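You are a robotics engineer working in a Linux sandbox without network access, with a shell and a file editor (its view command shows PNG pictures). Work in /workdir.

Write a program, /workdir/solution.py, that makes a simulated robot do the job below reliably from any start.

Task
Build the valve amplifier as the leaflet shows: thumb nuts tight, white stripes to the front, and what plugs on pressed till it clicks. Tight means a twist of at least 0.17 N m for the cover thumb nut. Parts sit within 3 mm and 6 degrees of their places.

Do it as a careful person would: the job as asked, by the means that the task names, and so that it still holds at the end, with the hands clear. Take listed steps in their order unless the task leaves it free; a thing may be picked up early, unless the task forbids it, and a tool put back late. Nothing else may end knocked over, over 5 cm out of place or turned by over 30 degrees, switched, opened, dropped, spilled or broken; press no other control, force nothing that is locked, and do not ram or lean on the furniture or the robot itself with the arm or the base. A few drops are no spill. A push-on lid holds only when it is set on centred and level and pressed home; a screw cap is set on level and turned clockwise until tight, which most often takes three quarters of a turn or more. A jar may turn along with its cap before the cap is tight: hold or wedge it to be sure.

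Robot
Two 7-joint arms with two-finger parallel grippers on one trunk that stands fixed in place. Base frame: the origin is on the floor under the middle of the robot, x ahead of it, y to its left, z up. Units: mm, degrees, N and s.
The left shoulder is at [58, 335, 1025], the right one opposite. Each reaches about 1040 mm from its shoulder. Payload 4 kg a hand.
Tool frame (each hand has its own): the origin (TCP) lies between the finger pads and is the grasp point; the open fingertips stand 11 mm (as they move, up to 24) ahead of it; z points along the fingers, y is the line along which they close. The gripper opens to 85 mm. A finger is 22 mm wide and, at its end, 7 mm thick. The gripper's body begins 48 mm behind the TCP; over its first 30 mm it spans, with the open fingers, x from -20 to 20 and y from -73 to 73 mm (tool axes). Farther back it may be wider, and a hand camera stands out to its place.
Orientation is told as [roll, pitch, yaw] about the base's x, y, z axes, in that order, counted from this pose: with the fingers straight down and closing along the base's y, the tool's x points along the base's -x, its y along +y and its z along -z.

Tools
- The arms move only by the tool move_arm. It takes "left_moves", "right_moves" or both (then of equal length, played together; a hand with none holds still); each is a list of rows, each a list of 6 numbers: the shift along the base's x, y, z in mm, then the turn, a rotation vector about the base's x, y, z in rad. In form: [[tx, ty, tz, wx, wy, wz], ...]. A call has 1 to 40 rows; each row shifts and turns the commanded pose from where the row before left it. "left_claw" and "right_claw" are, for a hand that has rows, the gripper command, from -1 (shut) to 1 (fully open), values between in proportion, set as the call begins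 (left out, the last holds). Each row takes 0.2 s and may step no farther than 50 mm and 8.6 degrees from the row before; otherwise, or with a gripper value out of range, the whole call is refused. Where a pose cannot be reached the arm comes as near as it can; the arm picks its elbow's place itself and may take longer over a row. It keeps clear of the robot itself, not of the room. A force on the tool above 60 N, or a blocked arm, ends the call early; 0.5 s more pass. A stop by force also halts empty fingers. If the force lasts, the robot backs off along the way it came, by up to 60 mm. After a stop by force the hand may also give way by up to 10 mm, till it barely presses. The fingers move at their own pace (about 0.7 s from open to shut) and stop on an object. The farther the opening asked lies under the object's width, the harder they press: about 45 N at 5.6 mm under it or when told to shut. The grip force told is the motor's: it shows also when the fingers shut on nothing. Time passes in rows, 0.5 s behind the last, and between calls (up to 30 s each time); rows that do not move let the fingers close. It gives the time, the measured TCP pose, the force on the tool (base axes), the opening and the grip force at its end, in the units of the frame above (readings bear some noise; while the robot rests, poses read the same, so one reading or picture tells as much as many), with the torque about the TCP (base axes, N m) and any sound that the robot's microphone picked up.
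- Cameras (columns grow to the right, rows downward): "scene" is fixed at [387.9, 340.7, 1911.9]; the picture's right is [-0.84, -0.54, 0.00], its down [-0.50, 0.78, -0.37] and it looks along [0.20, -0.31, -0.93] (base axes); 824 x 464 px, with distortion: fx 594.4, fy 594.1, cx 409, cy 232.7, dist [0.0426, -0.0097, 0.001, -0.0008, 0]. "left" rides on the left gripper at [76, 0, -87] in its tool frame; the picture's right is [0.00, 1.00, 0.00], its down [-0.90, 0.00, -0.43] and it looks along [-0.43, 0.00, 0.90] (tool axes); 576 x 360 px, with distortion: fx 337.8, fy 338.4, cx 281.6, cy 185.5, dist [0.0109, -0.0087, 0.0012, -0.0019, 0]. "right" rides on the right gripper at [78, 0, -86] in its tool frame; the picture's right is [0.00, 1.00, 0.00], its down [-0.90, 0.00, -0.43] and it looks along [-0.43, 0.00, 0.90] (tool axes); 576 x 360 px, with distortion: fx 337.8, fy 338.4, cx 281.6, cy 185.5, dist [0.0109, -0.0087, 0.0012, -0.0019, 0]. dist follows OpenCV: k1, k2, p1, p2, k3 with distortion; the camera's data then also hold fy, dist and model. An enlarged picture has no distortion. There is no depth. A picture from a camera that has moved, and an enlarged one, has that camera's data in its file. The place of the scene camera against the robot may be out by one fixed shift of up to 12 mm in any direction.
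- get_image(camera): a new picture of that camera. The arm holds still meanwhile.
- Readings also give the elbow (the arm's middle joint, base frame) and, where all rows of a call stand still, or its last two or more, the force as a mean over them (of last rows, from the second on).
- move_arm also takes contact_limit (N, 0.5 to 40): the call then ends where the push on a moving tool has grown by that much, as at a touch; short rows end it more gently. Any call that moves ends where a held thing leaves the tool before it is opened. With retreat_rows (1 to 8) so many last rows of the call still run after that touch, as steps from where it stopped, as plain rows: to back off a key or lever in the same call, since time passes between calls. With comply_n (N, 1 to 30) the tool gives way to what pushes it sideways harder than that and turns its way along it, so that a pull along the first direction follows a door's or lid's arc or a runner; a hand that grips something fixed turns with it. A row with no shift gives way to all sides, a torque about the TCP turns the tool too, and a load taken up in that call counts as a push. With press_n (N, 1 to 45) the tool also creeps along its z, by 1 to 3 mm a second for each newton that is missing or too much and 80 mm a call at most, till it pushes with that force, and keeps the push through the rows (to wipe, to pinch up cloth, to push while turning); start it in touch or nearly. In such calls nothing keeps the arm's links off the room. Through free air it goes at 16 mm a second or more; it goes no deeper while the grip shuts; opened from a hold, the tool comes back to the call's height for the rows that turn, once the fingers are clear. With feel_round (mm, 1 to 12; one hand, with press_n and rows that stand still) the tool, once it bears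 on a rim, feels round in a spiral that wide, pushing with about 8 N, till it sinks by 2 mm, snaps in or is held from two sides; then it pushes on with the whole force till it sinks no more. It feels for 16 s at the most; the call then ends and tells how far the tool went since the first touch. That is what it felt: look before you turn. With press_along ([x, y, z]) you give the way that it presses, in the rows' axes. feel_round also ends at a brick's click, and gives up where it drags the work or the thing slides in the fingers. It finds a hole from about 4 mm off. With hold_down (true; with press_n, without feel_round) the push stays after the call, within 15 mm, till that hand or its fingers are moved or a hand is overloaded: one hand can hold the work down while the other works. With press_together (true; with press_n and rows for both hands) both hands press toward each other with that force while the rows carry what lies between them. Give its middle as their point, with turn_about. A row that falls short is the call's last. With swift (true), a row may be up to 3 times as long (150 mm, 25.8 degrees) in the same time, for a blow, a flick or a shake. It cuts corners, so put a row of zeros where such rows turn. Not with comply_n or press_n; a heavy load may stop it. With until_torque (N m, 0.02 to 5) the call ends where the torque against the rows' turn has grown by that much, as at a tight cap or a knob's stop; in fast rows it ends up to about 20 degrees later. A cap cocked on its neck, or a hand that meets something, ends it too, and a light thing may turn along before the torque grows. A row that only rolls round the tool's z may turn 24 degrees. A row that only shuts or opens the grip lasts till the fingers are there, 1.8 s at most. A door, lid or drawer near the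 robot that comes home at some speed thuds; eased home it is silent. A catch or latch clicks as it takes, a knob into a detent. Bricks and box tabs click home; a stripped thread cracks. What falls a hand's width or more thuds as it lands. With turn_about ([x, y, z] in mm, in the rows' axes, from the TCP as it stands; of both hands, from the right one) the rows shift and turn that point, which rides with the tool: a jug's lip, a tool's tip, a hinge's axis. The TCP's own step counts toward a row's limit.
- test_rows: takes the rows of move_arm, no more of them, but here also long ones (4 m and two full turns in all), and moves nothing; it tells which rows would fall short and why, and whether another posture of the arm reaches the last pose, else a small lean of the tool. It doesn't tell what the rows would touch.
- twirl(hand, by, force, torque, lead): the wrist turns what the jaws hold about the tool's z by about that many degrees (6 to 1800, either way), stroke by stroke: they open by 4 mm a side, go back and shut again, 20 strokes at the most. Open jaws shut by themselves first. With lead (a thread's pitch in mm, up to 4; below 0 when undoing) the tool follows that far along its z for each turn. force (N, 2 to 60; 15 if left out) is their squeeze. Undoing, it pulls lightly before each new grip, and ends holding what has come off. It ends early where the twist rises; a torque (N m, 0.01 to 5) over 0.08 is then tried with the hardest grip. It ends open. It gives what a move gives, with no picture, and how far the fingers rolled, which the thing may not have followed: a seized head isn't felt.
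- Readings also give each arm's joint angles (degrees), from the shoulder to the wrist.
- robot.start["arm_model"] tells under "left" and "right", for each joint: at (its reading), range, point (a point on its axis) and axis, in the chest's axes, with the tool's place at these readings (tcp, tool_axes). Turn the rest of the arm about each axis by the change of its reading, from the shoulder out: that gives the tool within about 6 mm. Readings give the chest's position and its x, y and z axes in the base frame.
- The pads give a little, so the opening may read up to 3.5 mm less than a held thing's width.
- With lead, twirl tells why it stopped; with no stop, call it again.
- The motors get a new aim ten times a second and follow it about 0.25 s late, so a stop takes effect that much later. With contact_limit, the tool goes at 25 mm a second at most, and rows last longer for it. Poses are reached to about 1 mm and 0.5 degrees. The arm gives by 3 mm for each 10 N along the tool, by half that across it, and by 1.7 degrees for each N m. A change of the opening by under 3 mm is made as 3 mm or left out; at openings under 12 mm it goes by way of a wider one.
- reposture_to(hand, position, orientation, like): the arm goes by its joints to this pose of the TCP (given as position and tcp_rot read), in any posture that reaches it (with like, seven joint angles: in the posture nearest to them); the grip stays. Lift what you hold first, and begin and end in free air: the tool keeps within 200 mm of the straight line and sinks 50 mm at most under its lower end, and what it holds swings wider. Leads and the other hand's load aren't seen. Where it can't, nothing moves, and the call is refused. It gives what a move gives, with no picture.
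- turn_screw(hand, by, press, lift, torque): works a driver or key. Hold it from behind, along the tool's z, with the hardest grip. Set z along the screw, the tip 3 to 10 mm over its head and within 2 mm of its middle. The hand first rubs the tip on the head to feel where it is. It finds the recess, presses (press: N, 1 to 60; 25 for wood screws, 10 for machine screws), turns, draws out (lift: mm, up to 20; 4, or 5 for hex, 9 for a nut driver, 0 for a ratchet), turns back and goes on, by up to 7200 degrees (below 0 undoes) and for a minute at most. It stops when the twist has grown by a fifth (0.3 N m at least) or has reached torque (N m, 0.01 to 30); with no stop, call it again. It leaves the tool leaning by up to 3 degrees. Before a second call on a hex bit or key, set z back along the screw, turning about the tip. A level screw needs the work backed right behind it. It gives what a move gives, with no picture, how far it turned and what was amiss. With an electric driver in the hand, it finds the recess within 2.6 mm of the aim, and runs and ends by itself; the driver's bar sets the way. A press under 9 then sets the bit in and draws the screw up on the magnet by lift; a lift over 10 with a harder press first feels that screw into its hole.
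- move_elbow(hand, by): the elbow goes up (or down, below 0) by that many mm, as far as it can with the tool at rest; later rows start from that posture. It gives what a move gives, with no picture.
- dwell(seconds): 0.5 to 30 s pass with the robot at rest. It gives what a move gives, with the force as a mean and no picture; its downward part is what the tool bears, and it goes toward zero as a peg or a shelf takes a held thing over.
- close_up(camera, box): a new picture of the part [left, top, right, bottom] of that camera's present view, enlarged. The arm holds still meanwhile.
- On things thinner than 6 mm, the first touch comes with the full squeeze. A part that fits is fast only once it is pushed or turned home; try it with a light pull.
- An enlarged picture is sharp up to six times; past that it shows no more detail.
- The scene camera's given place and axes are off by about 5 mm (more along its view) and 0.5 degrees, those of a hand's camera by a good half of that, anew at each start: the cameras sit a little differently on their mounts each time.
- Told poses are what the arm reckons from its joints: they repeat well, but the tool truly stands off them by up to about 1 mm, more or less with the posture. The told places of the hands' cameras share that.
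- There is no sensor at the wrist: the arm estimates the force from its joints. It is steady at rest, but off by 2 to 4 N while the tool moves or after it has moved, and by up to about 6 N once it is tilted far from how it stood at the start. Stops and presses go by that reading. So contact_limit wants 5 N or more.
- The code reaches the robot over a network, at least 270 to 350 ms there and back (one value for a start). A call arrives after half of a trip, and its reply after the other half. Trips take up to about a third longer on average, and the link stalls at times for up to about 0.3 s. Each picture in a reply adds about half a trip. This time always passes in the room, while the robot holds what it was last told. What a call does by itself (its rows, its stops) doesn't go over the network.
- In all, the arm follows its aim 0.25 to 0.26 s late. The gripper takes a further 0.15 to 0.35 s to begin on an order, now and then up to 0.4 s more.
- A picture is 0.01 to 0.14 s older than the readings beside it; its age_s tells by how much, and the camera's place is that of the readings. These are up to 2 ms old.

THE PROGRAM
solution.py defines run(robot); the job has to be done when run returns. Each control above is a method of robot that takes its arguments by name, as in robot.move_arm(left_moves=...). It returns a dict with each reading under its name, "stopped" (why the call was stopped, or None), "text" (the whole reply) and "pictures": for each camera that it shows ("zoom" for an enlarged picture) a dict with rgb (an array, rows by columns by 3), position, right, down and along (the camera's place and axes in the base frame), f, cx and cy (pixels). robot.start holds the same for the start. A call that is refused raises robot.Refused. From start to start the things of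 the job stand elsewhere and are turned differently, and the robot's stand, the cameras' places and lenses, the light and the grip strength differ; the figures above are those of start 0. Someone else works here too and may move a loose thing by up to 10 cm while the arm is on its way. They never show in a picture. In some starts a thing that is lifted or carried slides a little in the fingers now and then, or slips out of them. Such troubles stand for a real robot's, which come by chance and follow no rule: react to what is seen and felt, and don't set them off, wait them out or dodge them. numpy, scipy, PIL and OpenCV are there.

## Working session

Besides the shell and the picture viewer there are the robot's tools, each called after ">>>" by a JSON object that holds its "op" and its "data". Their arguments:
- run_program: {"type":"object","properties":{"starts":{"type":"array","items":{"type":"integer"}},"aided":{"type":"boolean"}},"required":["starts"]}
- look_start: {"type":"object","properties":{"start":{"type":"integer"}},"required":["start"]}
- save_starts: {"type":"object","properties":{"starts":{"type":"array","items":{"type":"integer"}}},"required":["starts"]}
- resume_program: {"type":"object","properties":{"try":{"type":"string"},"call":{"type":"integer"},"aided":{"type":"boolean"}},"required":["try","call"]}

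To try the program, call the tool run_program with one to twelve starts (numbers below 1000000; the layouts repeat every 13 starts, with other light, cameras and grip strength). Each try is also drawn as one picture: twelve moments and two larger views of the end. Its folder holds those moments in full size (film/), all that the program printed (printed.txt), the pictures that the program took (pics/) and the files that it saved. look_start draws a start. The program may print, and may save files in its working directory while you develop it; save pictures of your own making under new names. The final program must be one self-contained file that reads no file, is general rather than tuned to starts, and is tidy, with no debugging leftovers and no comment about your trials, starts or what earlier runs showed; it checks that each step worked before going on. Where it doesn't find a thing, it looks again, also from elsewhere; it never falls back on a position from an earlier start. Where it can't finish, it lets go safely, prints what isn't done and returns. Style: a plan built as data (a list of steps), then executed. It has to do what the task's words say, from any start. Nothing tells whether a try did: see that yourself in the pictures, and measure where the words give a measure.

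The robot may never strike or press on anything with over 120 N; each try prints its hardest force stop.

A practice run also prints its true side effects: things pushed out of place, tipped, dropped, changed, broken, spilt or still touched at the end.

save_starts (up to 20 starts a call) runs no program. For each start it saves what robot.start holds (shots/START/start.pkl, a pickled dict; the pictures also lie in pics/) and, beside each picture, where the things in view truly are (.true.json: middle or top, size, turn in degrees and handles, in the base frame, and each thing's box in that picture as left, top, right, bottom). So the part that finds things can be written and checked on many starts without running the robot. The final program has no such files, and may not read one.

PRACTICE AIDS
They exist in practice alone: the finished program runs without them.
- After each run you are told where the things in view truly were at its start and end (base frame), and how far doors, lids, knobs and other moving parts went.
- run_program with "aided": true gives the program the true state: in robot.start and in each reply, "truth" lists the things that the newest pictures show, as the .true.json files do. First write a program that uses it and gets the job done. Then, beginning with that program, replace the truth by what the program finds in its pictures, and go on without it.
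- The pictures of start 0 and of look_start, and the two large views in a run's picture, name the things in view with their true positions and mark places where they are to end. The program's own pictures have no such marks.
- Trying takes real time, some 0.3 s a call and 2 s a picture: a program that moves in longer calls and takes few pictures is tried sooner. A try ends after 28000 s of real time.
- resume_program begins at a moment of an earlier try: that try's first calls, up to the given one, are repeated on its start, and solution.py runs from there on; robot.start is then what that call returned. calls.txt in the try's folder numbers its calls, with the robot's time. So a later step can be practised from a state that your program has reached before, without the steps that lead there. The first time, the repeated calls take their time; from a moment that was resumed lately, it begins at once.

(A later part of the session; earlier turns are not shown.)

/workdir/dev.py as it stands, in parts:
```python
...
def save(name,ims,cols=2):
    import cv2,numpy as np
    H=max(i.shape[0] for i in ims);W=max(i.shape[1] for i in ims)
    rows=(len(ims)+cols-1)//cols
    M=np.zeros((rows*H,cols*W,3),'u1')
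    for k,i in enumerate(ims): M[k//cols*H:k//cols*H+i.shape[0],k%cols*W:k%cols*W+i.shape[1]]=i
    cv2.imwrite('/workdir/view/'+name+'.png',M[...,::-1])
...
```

View /workdir/view/knobs.png

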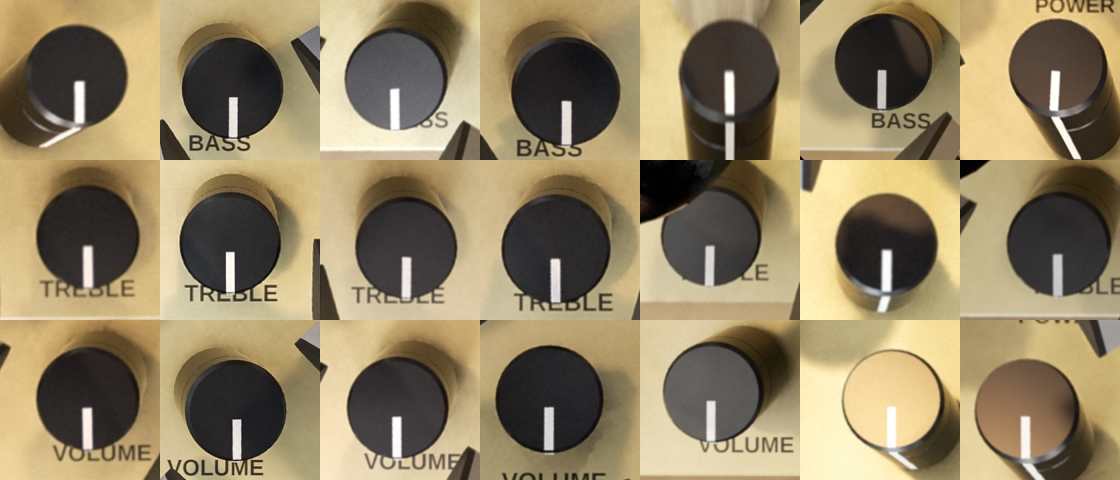

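>>> {"op": "run_program", "data": {"starts": [228,229,230,231,232,233,234]}}

```text
start 228: the program ran to its end; ended at 1621 s after 765 calls; force stops 0; side effects: none; picture: runs/041_start228/film.png
truly, at the start (base frame, mm): amplifier chassis middle [700.0, -20.0, 816.0], turned -90.0 degrees; transformer cover middle [647.0, -414.0, 785.0], turned 167.0 degrees; transformer cover middle [781.0, -432.0, 782.0], turned 63.0 degrees; rectifier valve middle [735.0, 335.0, 815.0], turned -65.0 degrees; power valve middle [575.0, 265.0, 808.0], turned -120.0 degrees; power valve middle [655.0, 335.0, 808.0], turned -80.0 degrees; power valve middle [655.0, 195.0, 808.0], turned -50.0 degrees; power valve middle [735.0, 265.0, 808.0], turned -105.0 degrees; driver valve middle [575.0, 195.0, 798.0], turned -125.0 degrees; driver valve middle [655.0, 265.0, 798.0], turned -70.0 degrees; filter capacitor middle [548.0, 140.0, 776.0], turned 164.0 degrees; filter capacitor middle [605.0, 477.0, 765.0], turned 65.0 degrees; cover thumb nut middle [690.0, -235.0, 768.0], turned -90.0 degrees; cover thumb nut middle [651.0, -288.0, 768.0], turned -91.0 degrees; fuse carrier middle [754.0, -339.0, 770.0], turned -9.0 degrees; pointer knob middle [731.0, -241.0, 770.0], turned 79.0 degrees
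truly, at the end (base frame, mm): amplifier chassis middle [700.0, -20.0, 816.0], turned -90.0 degrees; transformer cover middle [762.0, 98.0, 835.0], turned 90.0 degrees; transformer cover middle [763.0, -137.0, 835.0], turned 90.0 degrees; rectifier valve middle [688.0, -20.0, 863.0], turned -90.0 degrees; power valve middle [688.0, -142.0, 856.0], turned -89.0 degrees; power valve middle [688.0, 41.0, 856.0], turned -90.0 degrees; power valve middle [688.0, -81.0, 856.0], turned -90.0 degrees; power valve middle [688.0, 102.0, 856.0], turned -90.0 degrees; driver valve middle [626.0, 102.0, 846.0], turned -90.0 degrees; driver valve middle [626.0, -142.0, 846.0], turned -92.0 degrees; filter capacitor middle [762.0, -72.0, 847.0], turned -91.0 degrees; filter capacitor middle [762.0, 32.0, 847.0], turned -90.0 degrees; cover thumb nut middle [762.0, 98.0, 867.0], turned -142.0 degrees; cover thumb nut middle [762.0, -138.0, 867.0], turned -125.0 degrees; fuse carrier middle [762.0, -20.0, 831.0], turned -124.0 degrees; pointer knob middle [628.0, 38.0, 824.0], turned -90.0 degrees
done: find the chassis and the parts
done: put on cover 1
done: put on cover 2
done: put on thumb nut 1
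done: tighten thumb nut 1
done: put on thumb nut 2
done: tighten thumb nut 2
done: put on fuse carrier 1
done: put on capacitor 1
done: put on capacitor 2
done: put on rectifier 1
done: put on power valve 1
done: put on power valve 2
done: put on power valve 3
done: put on power valve 4
done: put on driver valve 1
done: put on driver valve 2
done: put on knob 1
done: put on knob 2
done: put on knob 3

start 229: the program ran to its end; ended at 2044 s after 858 calls; force stops 0; side effects: none; picture: runs/041_start229/film.png
truly, at the start (base frame, mm): amplifier chassis middle [629.0, 27.0, 816.0], turned 84.0 degrees; transformer cover middle [738.0, -207.0, 785.0], turned -129.0 degrees; transformer cover middle [825.0, -306.0, 785.0], turned 146.0 degrees; rectifier valve middle [735.0, 385.0, 815.0], turned -65.0 degrees; power valve middle [575.0, 315.0, 808.0], turned -120.0 degrees; power valve middle [655.0, 385.0, 808.0], turned -80.0 degrees; power valve middle [655.0, 245.0, 808.0], turned -50.0 degrees; power valve middle [735.0, 315.0, 808.0], turned -105.0 degrees; driver valve middle [575.0, 245.0, 798.0], turned -125.0 degrees; driver valve middle [655.0, 315.0, 798.0], turned -70.0 degrees; filter capacitor middle [735.0, 245.0, 799.0], turned -60.0 degrees; filter capacitor middle [545.0, 411.0, 776.0], turned 109.0 degrees; cover thumb nut middle [690.0, -185.0, 768.0], turned -90.0 degrees; cover thumb nut middle [690.0, -253.0, 768.0], turned -90.0 degrees; fuse carrier middle [626.0, -258.0, 770.0], turned 137.0 degrees; pointer knob middle [545.0, -226.0, 770.0], turned 73.0 degrees
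truly, at the end (base frame, mm): amplifier chassis middle [629.0, 27.0, 816.0], turned 84.0 degrees; transformer cover middle [555.0, -83.0, 835.0], turned -97.0 degrees; transformer cover middle [580.0, 151.0, 835.0], turned 174.0 degrees; rectifier valve middle [641.0, 26.0, 863.0], turned 84.0 degrees; power valve middle [654.0, 147.0, 856.0], turned 81.0 degrees; power valve middle [634.0, -35.0, 856.0], turned 85.0 degrees; power valve middle [647.0, 86.0, 856.0], turned 84.0 degrees; power valve middle [628.0, -96.0, 856.0], turned 85.0 degrees; driver valve middle [689.0, -102.0, 846.0], turned 84.0 degrees; driver valve middle [715.0, 140.0, 846.0], turned 86.0 degrees; filter capacitor middle [562.0, -18.0, 847.0], turned 85.0 degrees; filter capacitor middle [573.0, 85.0, 847.0], turned 84.0 degrees; cover thumb nut middle [554.0, -84.0, 867.0], turned -130.0 degrees; cover thumb nut middle [580.0, 151.0, 867.0], turned -113.0 degrees; fuse carrier middle [567.0, 33.0, 831.0], turned -171.0 degrees; pointer knob middle [694.0, -39.0, 824.0], turned 84.0 degrees
done: find the chassis and the parts
done: put on cover 1
done: put on cover 2
  the right hand did not get through: stopped in row 1 (right hand): the held thing left the tool; the commanded pose is now the measured one
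  the right hand did not get through: stopped in row 5 (right hand): the held thing left the tool; the commanded pose is now the measured one
done: put on thumb nut 1
done: tighten thumb nut 1
done: put on thumb nut 2
done: tighten thumb nut 2
  the fuse carrier sits badly between the fingers
done: put on fuse carrier 1
done: put on capacitor 1
done: put on capacitor 2
done: put on rectifier 1
done: put on power valve 1
done: put on power valve 2
done: put on power valve 3
done: put on power valve 4
done: put on driver valve 1
done: put on driver valve 2
done: put on knob 1
done: put on knob 2
  no knob can be gripped
done: put on knob 3

start 230: the program ran to its end; ended at 1612 s after 793 calls; force stops 0; side effects: none; picture: runs/041_start230/film.png
truly, at the start (base frame, mm): amplifier chassis middle [700.0, -20.0, 816.0], turned -90.0 degrees; transformer cover middle [737.0, -248.0, 785.0], turned -125.0 degrees; transformer cover middle [745.0, -438.0, 781.0], turned 73.0 degrees; rectifier valve middle [735.0, 335.0, 815.0], turned -65.0 degrees; power valve middle [575.0, 265.0, 808.0], turned -120.0 degrees; power valve middle [655.0, 335.0, 808.0], turned -80.0 degrees; power valve middle [655.0, 195.0, 808.0], turned -50.0 degrees; power valve middle [735.0, 265.0, 808.0], turned -105.0 degrees; driver valve middle [575.0, 195.0, 798.0], turned -125.0 degrees; driver valve middle [655.0, 265.0, 798.0], turned -70.0 degrees; filter capacitor middle [692.0, 180.0, 776.0], turned 140.0 degrees; filter capacitor middle [538.0, 528.0, 765.0], turned -76.0 degrees; cover thumb nut middle [690.0, -235.0, 768.0], turned -90.0 degrees; cover thumb nut middle [690.0, -303.0, 768.0], turned -90.0 degrees; fuse carrier middle [616.0,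 -429.0, 759.0], turned -168.0 degrees; pointer knob middle [545.0, -33.0, 770.0], turned -148.0 degrees
truly, at the end (base frame, mm): amplifier chassis middle [699.0, -20.0, 816.0], turned -90.0 degrees; transformer cover middle [761.0, 98.0, 835.0], turned -179.0 degrees; transformer cover middle [762.0, -137.0, 835.0], turned 90.0 degrees; rectifier valve middle [687.0, -20.0, 863.0], turned -90.0 degrees; power valve middle [688.0, -81.0, 856.0], turned -90.0 degrees; power valve middle [687.0, 41.0, 856.0], turned -90.0 degrees; power valve middle [688.0, -142.0, 856.0], turned -90.0 degrees; power valve middle [687.0, 102.0, 856.0], turned -91.0 degrees; driver valve middle [625.0, 102.0, 846.0], turned -89.0 degrees; driver valve middle [626.0, -142.0, 846.0], turned -90.0 degrees; filter capacitor middle [762.0, -72.0, 847.0], turned -91.0 degrees; filter capacitor middle [761.0, 32.0, 847.0], turned -91.0 degrees; cover thumb nut middle [761.0, 98.0, 867.0], turned -119.0 degrees; cover thumb nut middle [762.0, -138.0, 867.0], turned -121.0 degrees; fuse carrier middle [761.0, -20.0, 831.0], turned 166.0 degrees; pointer knob middle [627.0, 38.0, 824.0], turned -90.0 degrees
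done: find the chassis and the parts
done: put on cover 1
done: put on cover 2
done: put on thumb nut 1
done: tighten thumb nut 1
done: put on thumb nut 2
done: tighten thumb nut 2
  the right hand did not get through: stopped in row 10 (right hand): the held thing left the tool; the commanded pose is now the measured one
done: put on fuse carrier 1
done: put on capacitor 1
done: put on capacitor 2
done: put on rectifier 1
done: put on power valve 1
done: put on power valve 2
done: put on power valve 3
done: put on power valve 4
done: put on driver valve 1
done: put on driver valve 2
done: put on knob 1
done: put on knob 2
done: put on knob 3

start 231: the program ran to its end; ended at 2469 s after 1106 calls; force stops 0; side effects: none; picture: runs/041_start231/film.png
truly, at the start (base frame, mm): amplifier chassis middle [675.0, -48.0, 816.0], turned -178.0 degrees; transformer cover middle [821.0, -284.0, 785.0], turned -116.0 degrees; transformer cover middle [765.0, -393.0, 785.0], turned -105.0 degrees; rectifier valve middle [735.0, 335.0, 815.0], turned -65.0 degrees; power valve middle [575.0, 265.0, 808.0], turned -120.0 degrees; power valve middle [655.0, 335.0, 808.0], turned -80.0 degrees; power valve middle [655.0, 195.0, 808.0], turned -50.0 degrees; power valve middle [735.0, 265.0, 808.0], turned -105.0 degrees; driver valve middle [575.0, 195.0, 798.0], turned -125.0 degrees; driver valve middle [655.0, 265.0, 798.0], turned -70.0 degrees; filter capacitor middle [722.0, 108.0, 776.0], turned 79.0 degrees; filter capacitor middle [669.0, 136.0, 776.0], turned -58.0 degrees; cover thumb nut middle [690.0, -235.0, 768.0], turned -90.0 degrees; cover thumb nut middle [690.0, -303.0, 768.0], turned -90.0 degrees; fuse carrier middle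 [654.0, -378.0, 770.0], turned -130.0 degrees; pointer knob middle [551.0, -232.0, 770.0], turned -150.0 degrees
truly, at the end (base frame, mm): amplifier chassis middle [675.0, -48.0, 816.0], turned -178.0 degrees; transformer cover middle [794.0, -107.0, 835.0], turned -88.0 degrees; transformer cover middle [558.0, -114.0, 835.0], turned -88.0 degrees; rectifier valve middle [674.0, -36.0, 863.0], turned -179.0 degrees; power valve middle [553.0, -40.0, 856.0], turned -175.0 degrees; power valve middle [614.0, -38.0, 856.0], turned -178.0 degrees; power valve middle [796.0, -32.0, 856.0], turned -178.0 degrees; power valve middle [735.0, -34.0, 856.0], turned -178.0 degrees; driver valve middle [551.0, 22.0, 846.0], turned -177.0 degrees; driver valve middle [794.0, 30.0, 846.0], turned -178.0 degrees; filter capacitor middle [625.0, -112.0, 847.0], turned -177.0 degrees; filter capacitor middle [729.0, -109.0, 847.0], turned -178.0 degrees; cover thumb nut middle [795.0, -106.0, 867.0], turned -141.0 degrees; cover thumb nut middle [559.0, -114.0, 867.0], turned -128.0 degrees; fuse carrier middle [677.0, -110.0, 831.0], turned 81.0 degrees; pointer knob middle [731.0, 26.0, 824.0], turned -178.0 degrees
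done: find the chassis and the parts
  the right hand did not get through: stopped in row 5 (right hand): the held thing left the tool; the commanded pose is now the measured one
done: put on cover 1
done: put on cover 2
done: put on thumb nut 1
done: tighten thumb nut 1
done: put on thumb nut 2
done: tighten thumb nut 2
  the fuse carrier has slipped
done: put on fuse carrier 1
  the left hand did not get through: stopped in row 5 (left hand): the held thing left the tool; the commanded pose is now the measured one
  the capacitor met something on its way
  the left hand did not get through: stopped in row 15 (left hand): the held thing left the tool; the commanded pose is now the measured one
  the capacitor has slipped
done: put on capacitor 1
  the capacitor is no longer between the fingers
done: put on capacitor 2
done: put on rectifier 1
done: put on power valve 1
done: put on power valve 2
done: put on power valve 3
done: put on power valve 4
done: put on driver valve 1
done: put on driver valve 2
done: put on knob 1
done: put on knob 2
done: put on knob 3

start 232: the program ran to its end; ended at 1556 s after 781 calls; force stops 0; side effects: none; picture: runs/041_start232/film.png
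truly, at the start (base frame, mm): amplifier chassis middle [700.0, -20.0, 816.0], turned -90.0 degrees; transformer cover middle [790.0, -245.0, 785.0], turned -78.0 degrees; transformer cover middle [711.0, -406.0, 785.0], turned 154.0 degrees; rectifier valve middle [735.0, 335.0, 815.0], turned -65.0 degrees; power valve middle [575.0, 265.0, 808.0], turned -120.0 degrees; power valve middle [655.0, 335.0, 808.0], turned -80.0 degrees; power valve middle [655.0, 195.0, 808.0], turned -50.0 degrees; power valve middle [735.0, 265.0, 808.0], turned -105.0 degrees; driver valve middle [575.0, 195.0, 798.0], turned -125.0 degrees; driver valve middle [655.0, 265.0, 798.0], turned -70.0 degrees; filter capacitor middle [560.0, 90.0, 776.0], turned -18.0 degrees; filter capacitor middle [575.0, 335.0, 799.0], turned -115.0 degrees; cover thumb nut middle [690.0, -235.0, 768.0], turned -90.0 degrees; cover thumb nut middle [690.0, -303.0, 768.0], turned -90.0 degrees; fuse carrier middle [605.0, -417.0, 764.0], turned -82.0 degrees; pointer knob middle [614.0, -215.0, 770.0], turned 147.0 degrees
truly, at the end (base frame, mm): amplifier chassis middle [700.0, -20.0, 816.0], turned -90.0 degrees; transformer cover middle [762.0, 98.0, 835.0], turned -90.0 degrees; transformer cover middle [763.0, -138.0, 835.0], turned -180.0 degrees; rectifier valve middle [688.0, -20.0, 863.0], turned -90.0 degrees; power valve middle [688.0, 41.0, 856.0], turned -88.0 degrees; power valve middle [688.0, -81.0, 856.0], turned -90.0 degrees; power valve middle [688.0, -142.0, 856.0], turned -91.0 degrees; power valve middle [688.0, 102.0, 856.0], turned -89.0 degrees; driver valve middle [626.0, 102.0, 846.0], turned -88.0 degrees; driver valve middle [626.0, -142.0, 846.0], turned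 -90.0 degrees; filter capacitor middle [762.0, -72.0, 847.0], turned -89.0 degrees; filter capacitor middle [762.0, 32.0, 847.0], turned -90.0 degrees; cover thumb nut middle [762.0, 98.0, 867.0], turned -169.0 degrees; cover thumb nut middle [762.0, -138.0, 867.0], turned -119.0 degrees; fuse carrier middle [762.0, -20.0, 831.0], turned 150.0 degrees; pointer knob middle [628.0, 38.0, 824.0], turned -90.0 degrees
done: find the chassis and the parts
done: put on cover 1
done: put on cover 2
done: put on thumb nut 1
done: tighten thumb nut 1
done: put on thumb nut 2
done: tighten thumb nut 2
done: put on fuse carrier 1
done: put on capacitor 1
  the left arm found no way to another posture
done: put on capacitor 2
done: put on rectifier 1
done: put on power valve 1
done: put on power valve 2
done: put on power valve 3
done: put on power valve 4
done: put on driver valve 1
done: put on driver valve 2
done: put on knob 1
done: put on knob 2
done: put on knob 3

start 233: the program ran to its end; ended at 1633 s after 780 calls; force stops 0; side effects: none; picture: runs/041_start233/film.png
truly, at the start (base frame, mm): amplifier chassis middle [700.0, 30.0, 816.0], turned -90.0 degrees; transformer cover middle [825.0, -382.0, 782.0], turned -152.0 degrees; transformer cover middle [748.0, -231.0, 785.0], turned -10.0 degrees; rectifier valve middle [735.0, 385.0, 815.0], turned -65.0 degrees; power valve middle [575.0, 315.0, 808.0], turned -120.0 degrees; power valve middle [655.0, 385.0, 808.0], turned -80.0 degrees; power valve middle [655.0, 245.0, 808.0], turned -50.0 degrees; power valve middle [706.0, 296.0, 776.0], turned -6.0 degrees; driver valve middle [575.0, 245.0, 798.0], turned -125.0 degrees; driver valve middle [655.0, 315.0, 798.0],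 turned -70.0 degrees; filter capacitor middle [735.0, 245.0, 799.0], turned -60.0 degrees; filter capacitor middle [522.0, 505.0, 765.0], turned 128.0 degrees; cover thumb nut middle [690.0, -185.0, 768.0], turned -90.0 degrees; cover thumb nut middle [690.0, -253.0, 768.0], turned -90.0 degrees; fuse carrier middle [698.0, -365.0, 770.0], turned 159.0 degrees; pointer knob middle [546.0, -259.0, 770.0], turned 168.0 degrees
truly, at the end (base frame, mm): amplifier chassis middle [700.0, 30.0, 816.0], turned -90.0 degrees; transformer cover middle [763.0, -88.0, 835.0], turned 180.0 degrees; transformer cover middle [763.0, 147.0, 835.0], turned -90.0 degrees; rectifier valve middle [688.0, 30.0, 863.0], turned -90.0 degrees; power valve middle [688.0, -31.0, 856.0], turned -90.0 degrees; power valve middle [688.0, 91.0, 856.0], turned -91.0 degrees; power valve middle [688.0, 152.0, 856.0], turned -90.0 degrees; power valve middle [688.0, -92.0, 856.0], turned -90.0 degrees; driver valve middle [626.0, 152.0, 846.0], turned -90.0 degrees; driver valve middle [626.0, -92.0, 846.0], turned -90.0 degrees; filter capacitor middle [762.0, 82.0, 847.0], turned -90.0 degrees; filter capacitor middle [762.0, -22.0, 847.0], turned -90.0 degrees; cover thumb nut middle [762.0, 148.0, 867.0], turned -149.0 degrees; cover thumb nut middle [762.0, -88.0, 867.0], turned -124.0 degrees; fuse carrier middle [762.0, 30.0, 831.0], turned -149.0 degrees; pointer knob middle [628.0, 30.0, 824.0], turned -90.0 degrees
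done: find the chassis and the parts
done: put on cover 1
done: put on cover 2
done: put on thumb nut 1
done: tighten thumb nut 1
done: put on thumb nut 2
done: tighten thumb nut 2
  the fuse carrier sits badly between the fingers
done: put on fuse carrier 1
done: put on capacitor 1
done: put on capacitor 2
done: put on rectifier 1
done: put on power valve 1
done: put on power valve 2
done: put on power valve 3
done: put on power valve 4
done: put on driver valve 1
done: put on driver valve 2
done: put on knob 1
done: put on knob 2
done: put on knob 3

start 234: the program ran to its end; ended at 1269 s after 620 calls; force stops 0; side effects: none; picture: runs/041_start234/film.png
truly, at the start (base frame, mm): amplifier chassis middle [634.0, -67.0, 816.0], turned -92.0 degrees; transformer cover middle [790.0, -295.0, 785.0], turned -78.0 degrees; transformer cover middle [750.0, -380.0, 785.0], turned -120.0 degrees; rectifier valve middle [735.0, 285.0, 815.0], turned -65.0 degrees; power valve middle [575.0, 215.0, 808.0], turned -120.0 degrees; power valve middle [655.0, 285.0, 808.0], turned -80.0 degrees; power valve middle [655.0, 145.0, 808.0], turned -50.0 degrees; power valve middle [735.0, 215.0, 808.0], turned -105.0 degrees; driver valve middle [575.0, 145.0, 798.0], turned -125.0 degrees; driver valve middle [655.0, 215.0, 798.0], turned -70.0 degrees; filter capacitor middle [735.0, 145.0, 799.0], turned -60.0 degrees; filter capacitor middle [575.0, 285.0, 799.0], turned -115.0 degrees; cover thumb nut middle [690.0, -285.0, 768.0], turned -90.0 degrees; cover thumb nut middle [656.0, -351.0, 768.0], turned 156.0 degrees; fuse carrier middle [815.0, -387.0, 770.0], turned 106.0 degrees; pointer knob middle [612.0, -262.0, 770.0], turned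 79.0 degrees
truly, at the end (base frame, mm): amplifier chassis middle [634.0, -67.0, 816.0], turned -92.0 degrees; transformer cover middle [701.0, 49.0, 835.0], turned -92.0 degrees; transformer cover middle [693.0, -186.0, 835.0], turned -92.0 degrees; rectifier valve middle [622.0, -67.0, 863.0], turned -92.0 degrees; power valve middle [624.0, -6.0, 856.0], turned -91.0 degrees; power valve middle [618.0, -189.0, 856.0], turned -92.0 degrees; power valve middle [626.0, 55.0, 856.0], turned -91.0 degrees; power valve middle [620.0, -128.0, 856.0], turned -91.0 degrees; driver valve middle [564.0, 57.0, 846.0], turned -91.0 degrees; driver valve middle [556.0, -187.0, 846.0], turned -90.0 degrees; filter capacitor middle [698.0, -17.0, 847.0], turned -92.0 degrees; filter capacitor middle [695.0, -121.0, 847.0], turned -92.0 degrees; cover thumb nut middle [700.0, 49.0, 867.0], turned -138.0 degrees; cover thumb nut middle [693.0, -187.0, 867.0], turned 140.0 degrees; fuse carrier middle [696.0, -69.0, 831.0], turned 114.0 degrees; pointer knob middle [564.0, -7.0, 824.0], turned -92.0 degrees
done: find the chassis and the parts
done: put on cover 1
done: put on cover 2
done: put on thumb nut 1
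done: tighten thumb nut 1
done: put on thumb nut 2
done: tighten thumb nut 2
done: put on fuse carrier 1
done: put on capacitor 1
done: put on capacitor 2
done: put on rectifier 1
done: put on power valve 1
done: put on power valve 2
done: put on power valve 3
done: put on power valve 4
done: put on driver valve 1
done: put on driver valve 2
done: put on knob 1
done: put on knob 2
done: put on knob 3
```

```bash
cd /workdir; python3 knobs.py 041_start228,700,-20,-90 041_start229,629,27,84 041_start230,699,-20,-90 041_start231,675,-48,-178 041_start232,700,-20,-90 041_start233,700,30,-90 041_start234,634,-67,-92 | sed 's/np.float64//g'; cmp solution.py runs/041_start231/solution.py && cmp solution.py runs/040_start221/solution.py && echo same file
```

```text
041_start228 [((-0.4), '757'), ((-0.3), '783'), ((-0.3), '822')]
041_start229 [((-0.4), '813'), ((-0.6), '859'), ((-1.4), '917')]
041_start230 [((-0.1), '785'), ((0.4), '809'), ((0.1), '852')]
041_start231 [((-0.5), '1120'), ((-0.1), '1146'), ((-0.2), '1172')]
041_start232 [((-0.3), '782'), ((0.0), '809'), ((-0.2), '837')]
041_start233 [((-0.0), '780'), ((0.1), '806'), ((1.0), '836')]
041_start234 [((0.1), '621'), ((0.8), '647'), ((1.0), '673')]
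same file
```

View /workdir/view/knobs.png

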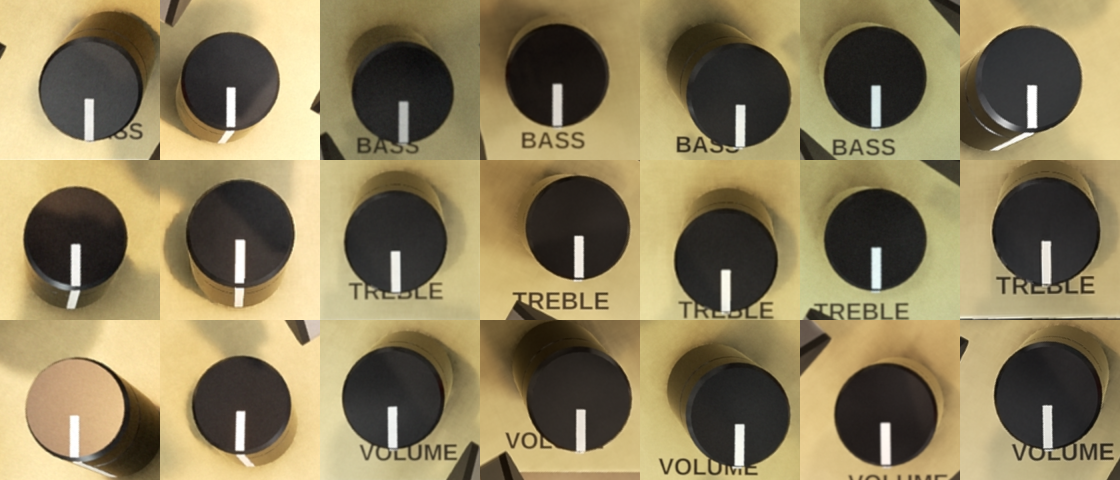

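View /workdir/runs/041_start231/film.png

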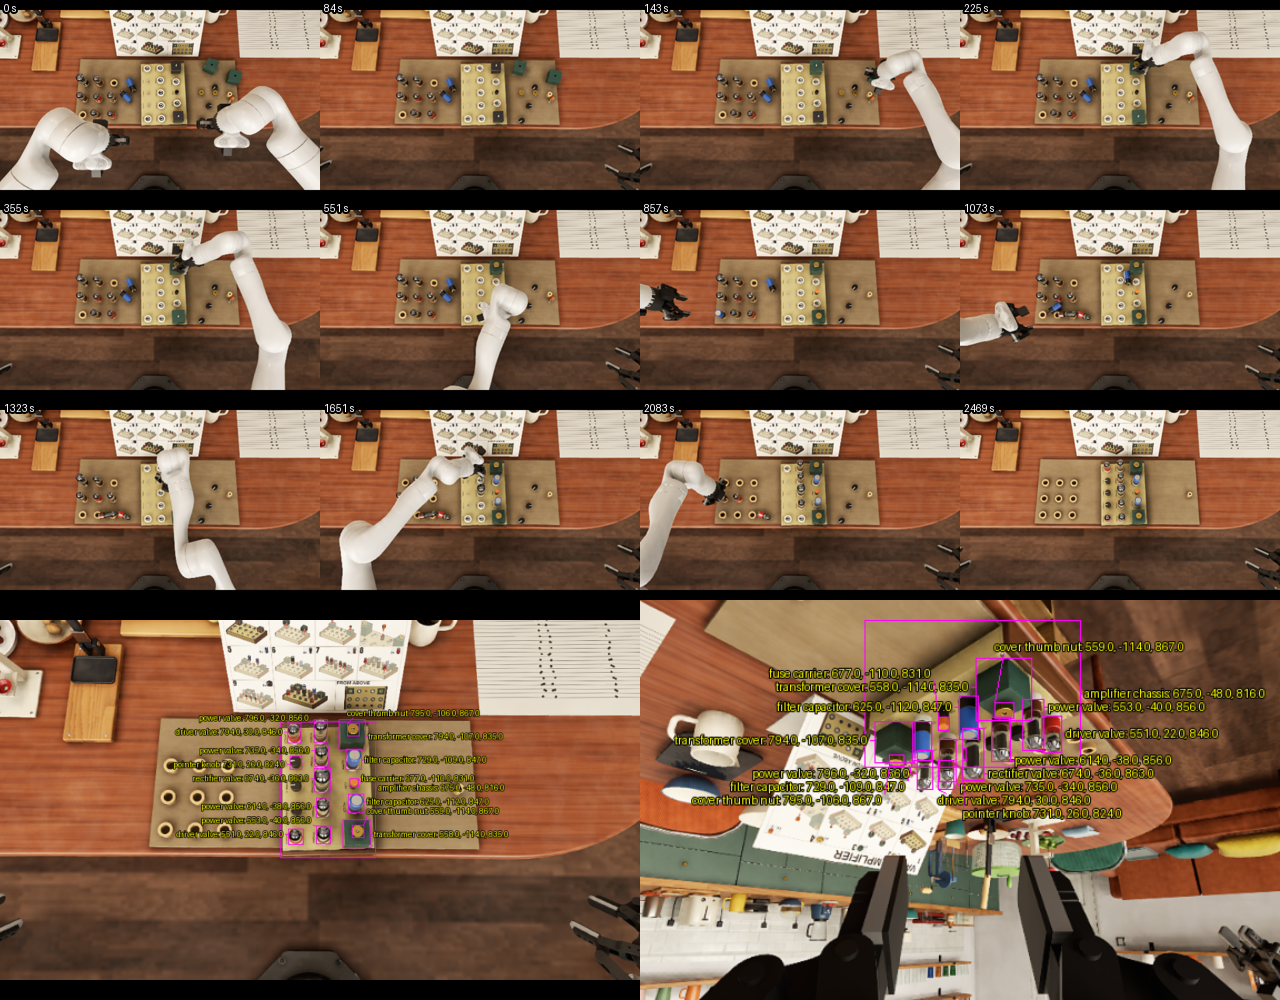

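```bash
cd /workdir && python3 - <<'EOF'
from PIL import Image, ImageDraw
import glob
fs=sorted(glob.glob('runs/041_start231/film/*.png'))
sheet=Image.new('RGB',(1500,800))
for k,f in enumerate(fs[5:11]):
    im=Image.open(f).convert('RGB').crop((130,110,330,270)).resize((500,400),Image.LANCZOS); ImageDraw.Draw(im).text((4,4),f.split('/')[-1],fill='yellow')
    sheet.paste(im,(500*(k%3),400*(k//3)))
sheet.save('view/f231.png')
EOF
grep -n dwell runs/041_start231/calls.txt; grep -n dwell runs/041_start229/calls.txt runs/041_start230/calls.txt
```

```text
26:26 72.3 s dwell
291:291 658.1 s dwell
377:377 892.4 s dwell
393:393 932.1 s dwell
445:445 1050.8 s dwell
466:466 1108.0 s dwell
572:572 1323.1 s dwell
runs/041_start229/calls.txt:62:62 138.5 s dwell
runs/041_start229/calls.txt:75:75 162.7 s dwell
runs/041_start229/calls.txt:251:251 656.5 s dwell
runs/041_start229/calls.txt:811:811 1915.7 s dwell
runs/041_start230/calls.txt:265:265 611.1 s dwell
```

View /workdir/view/f231.png

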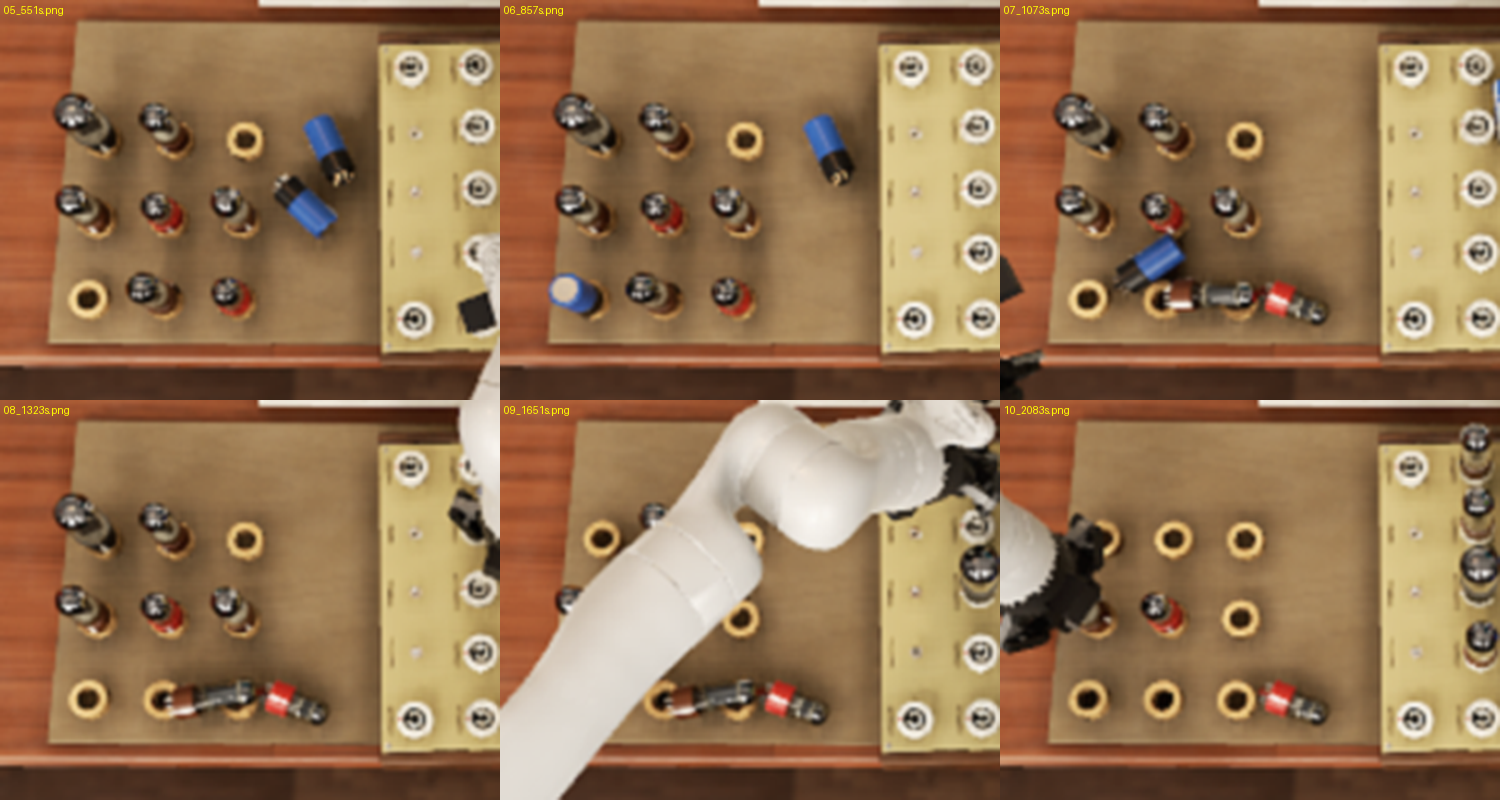

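View /workdir/runs/041_start229/film.png

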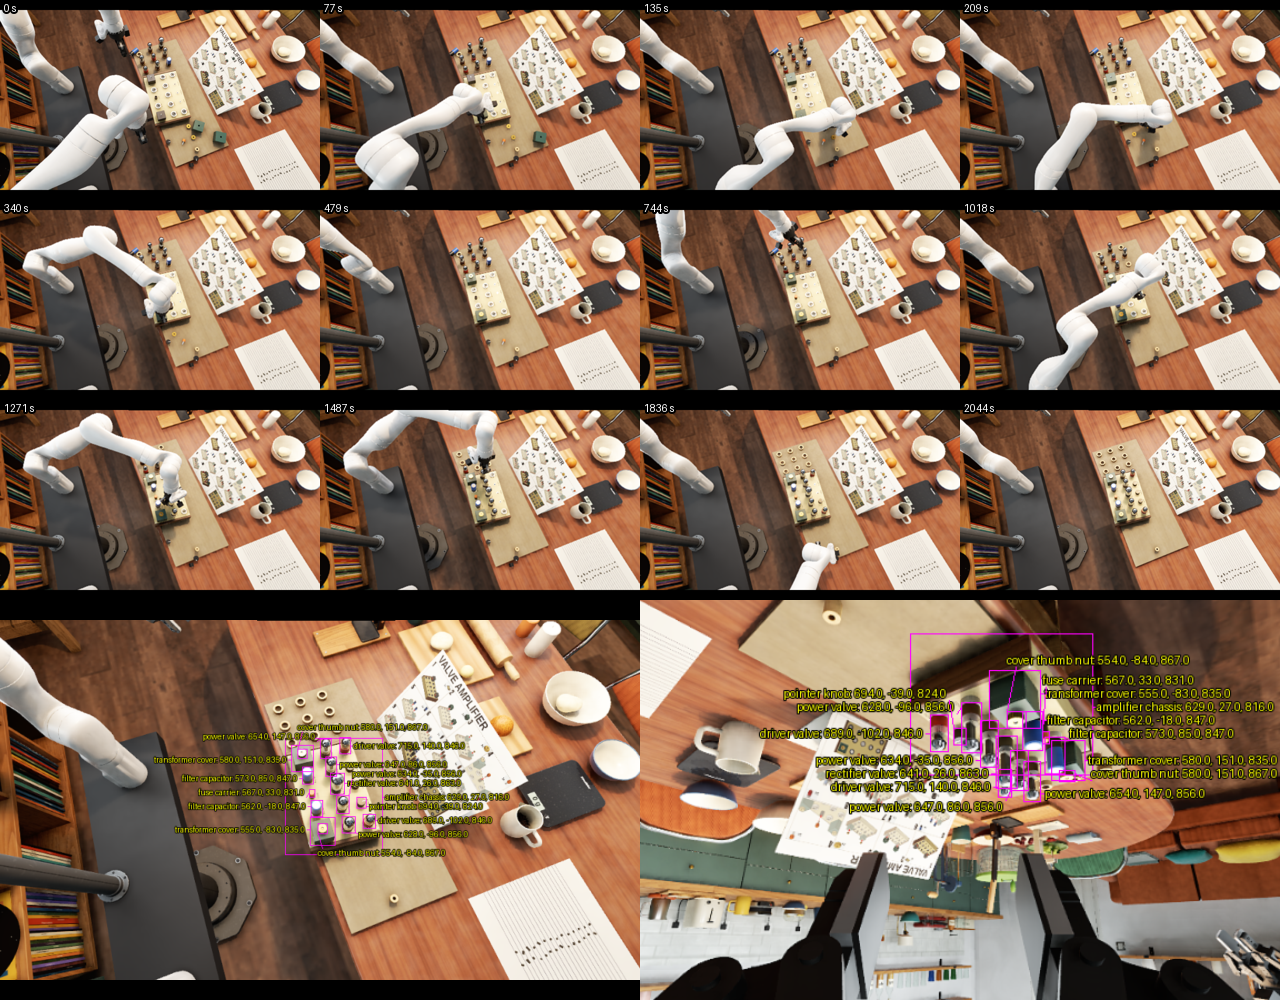

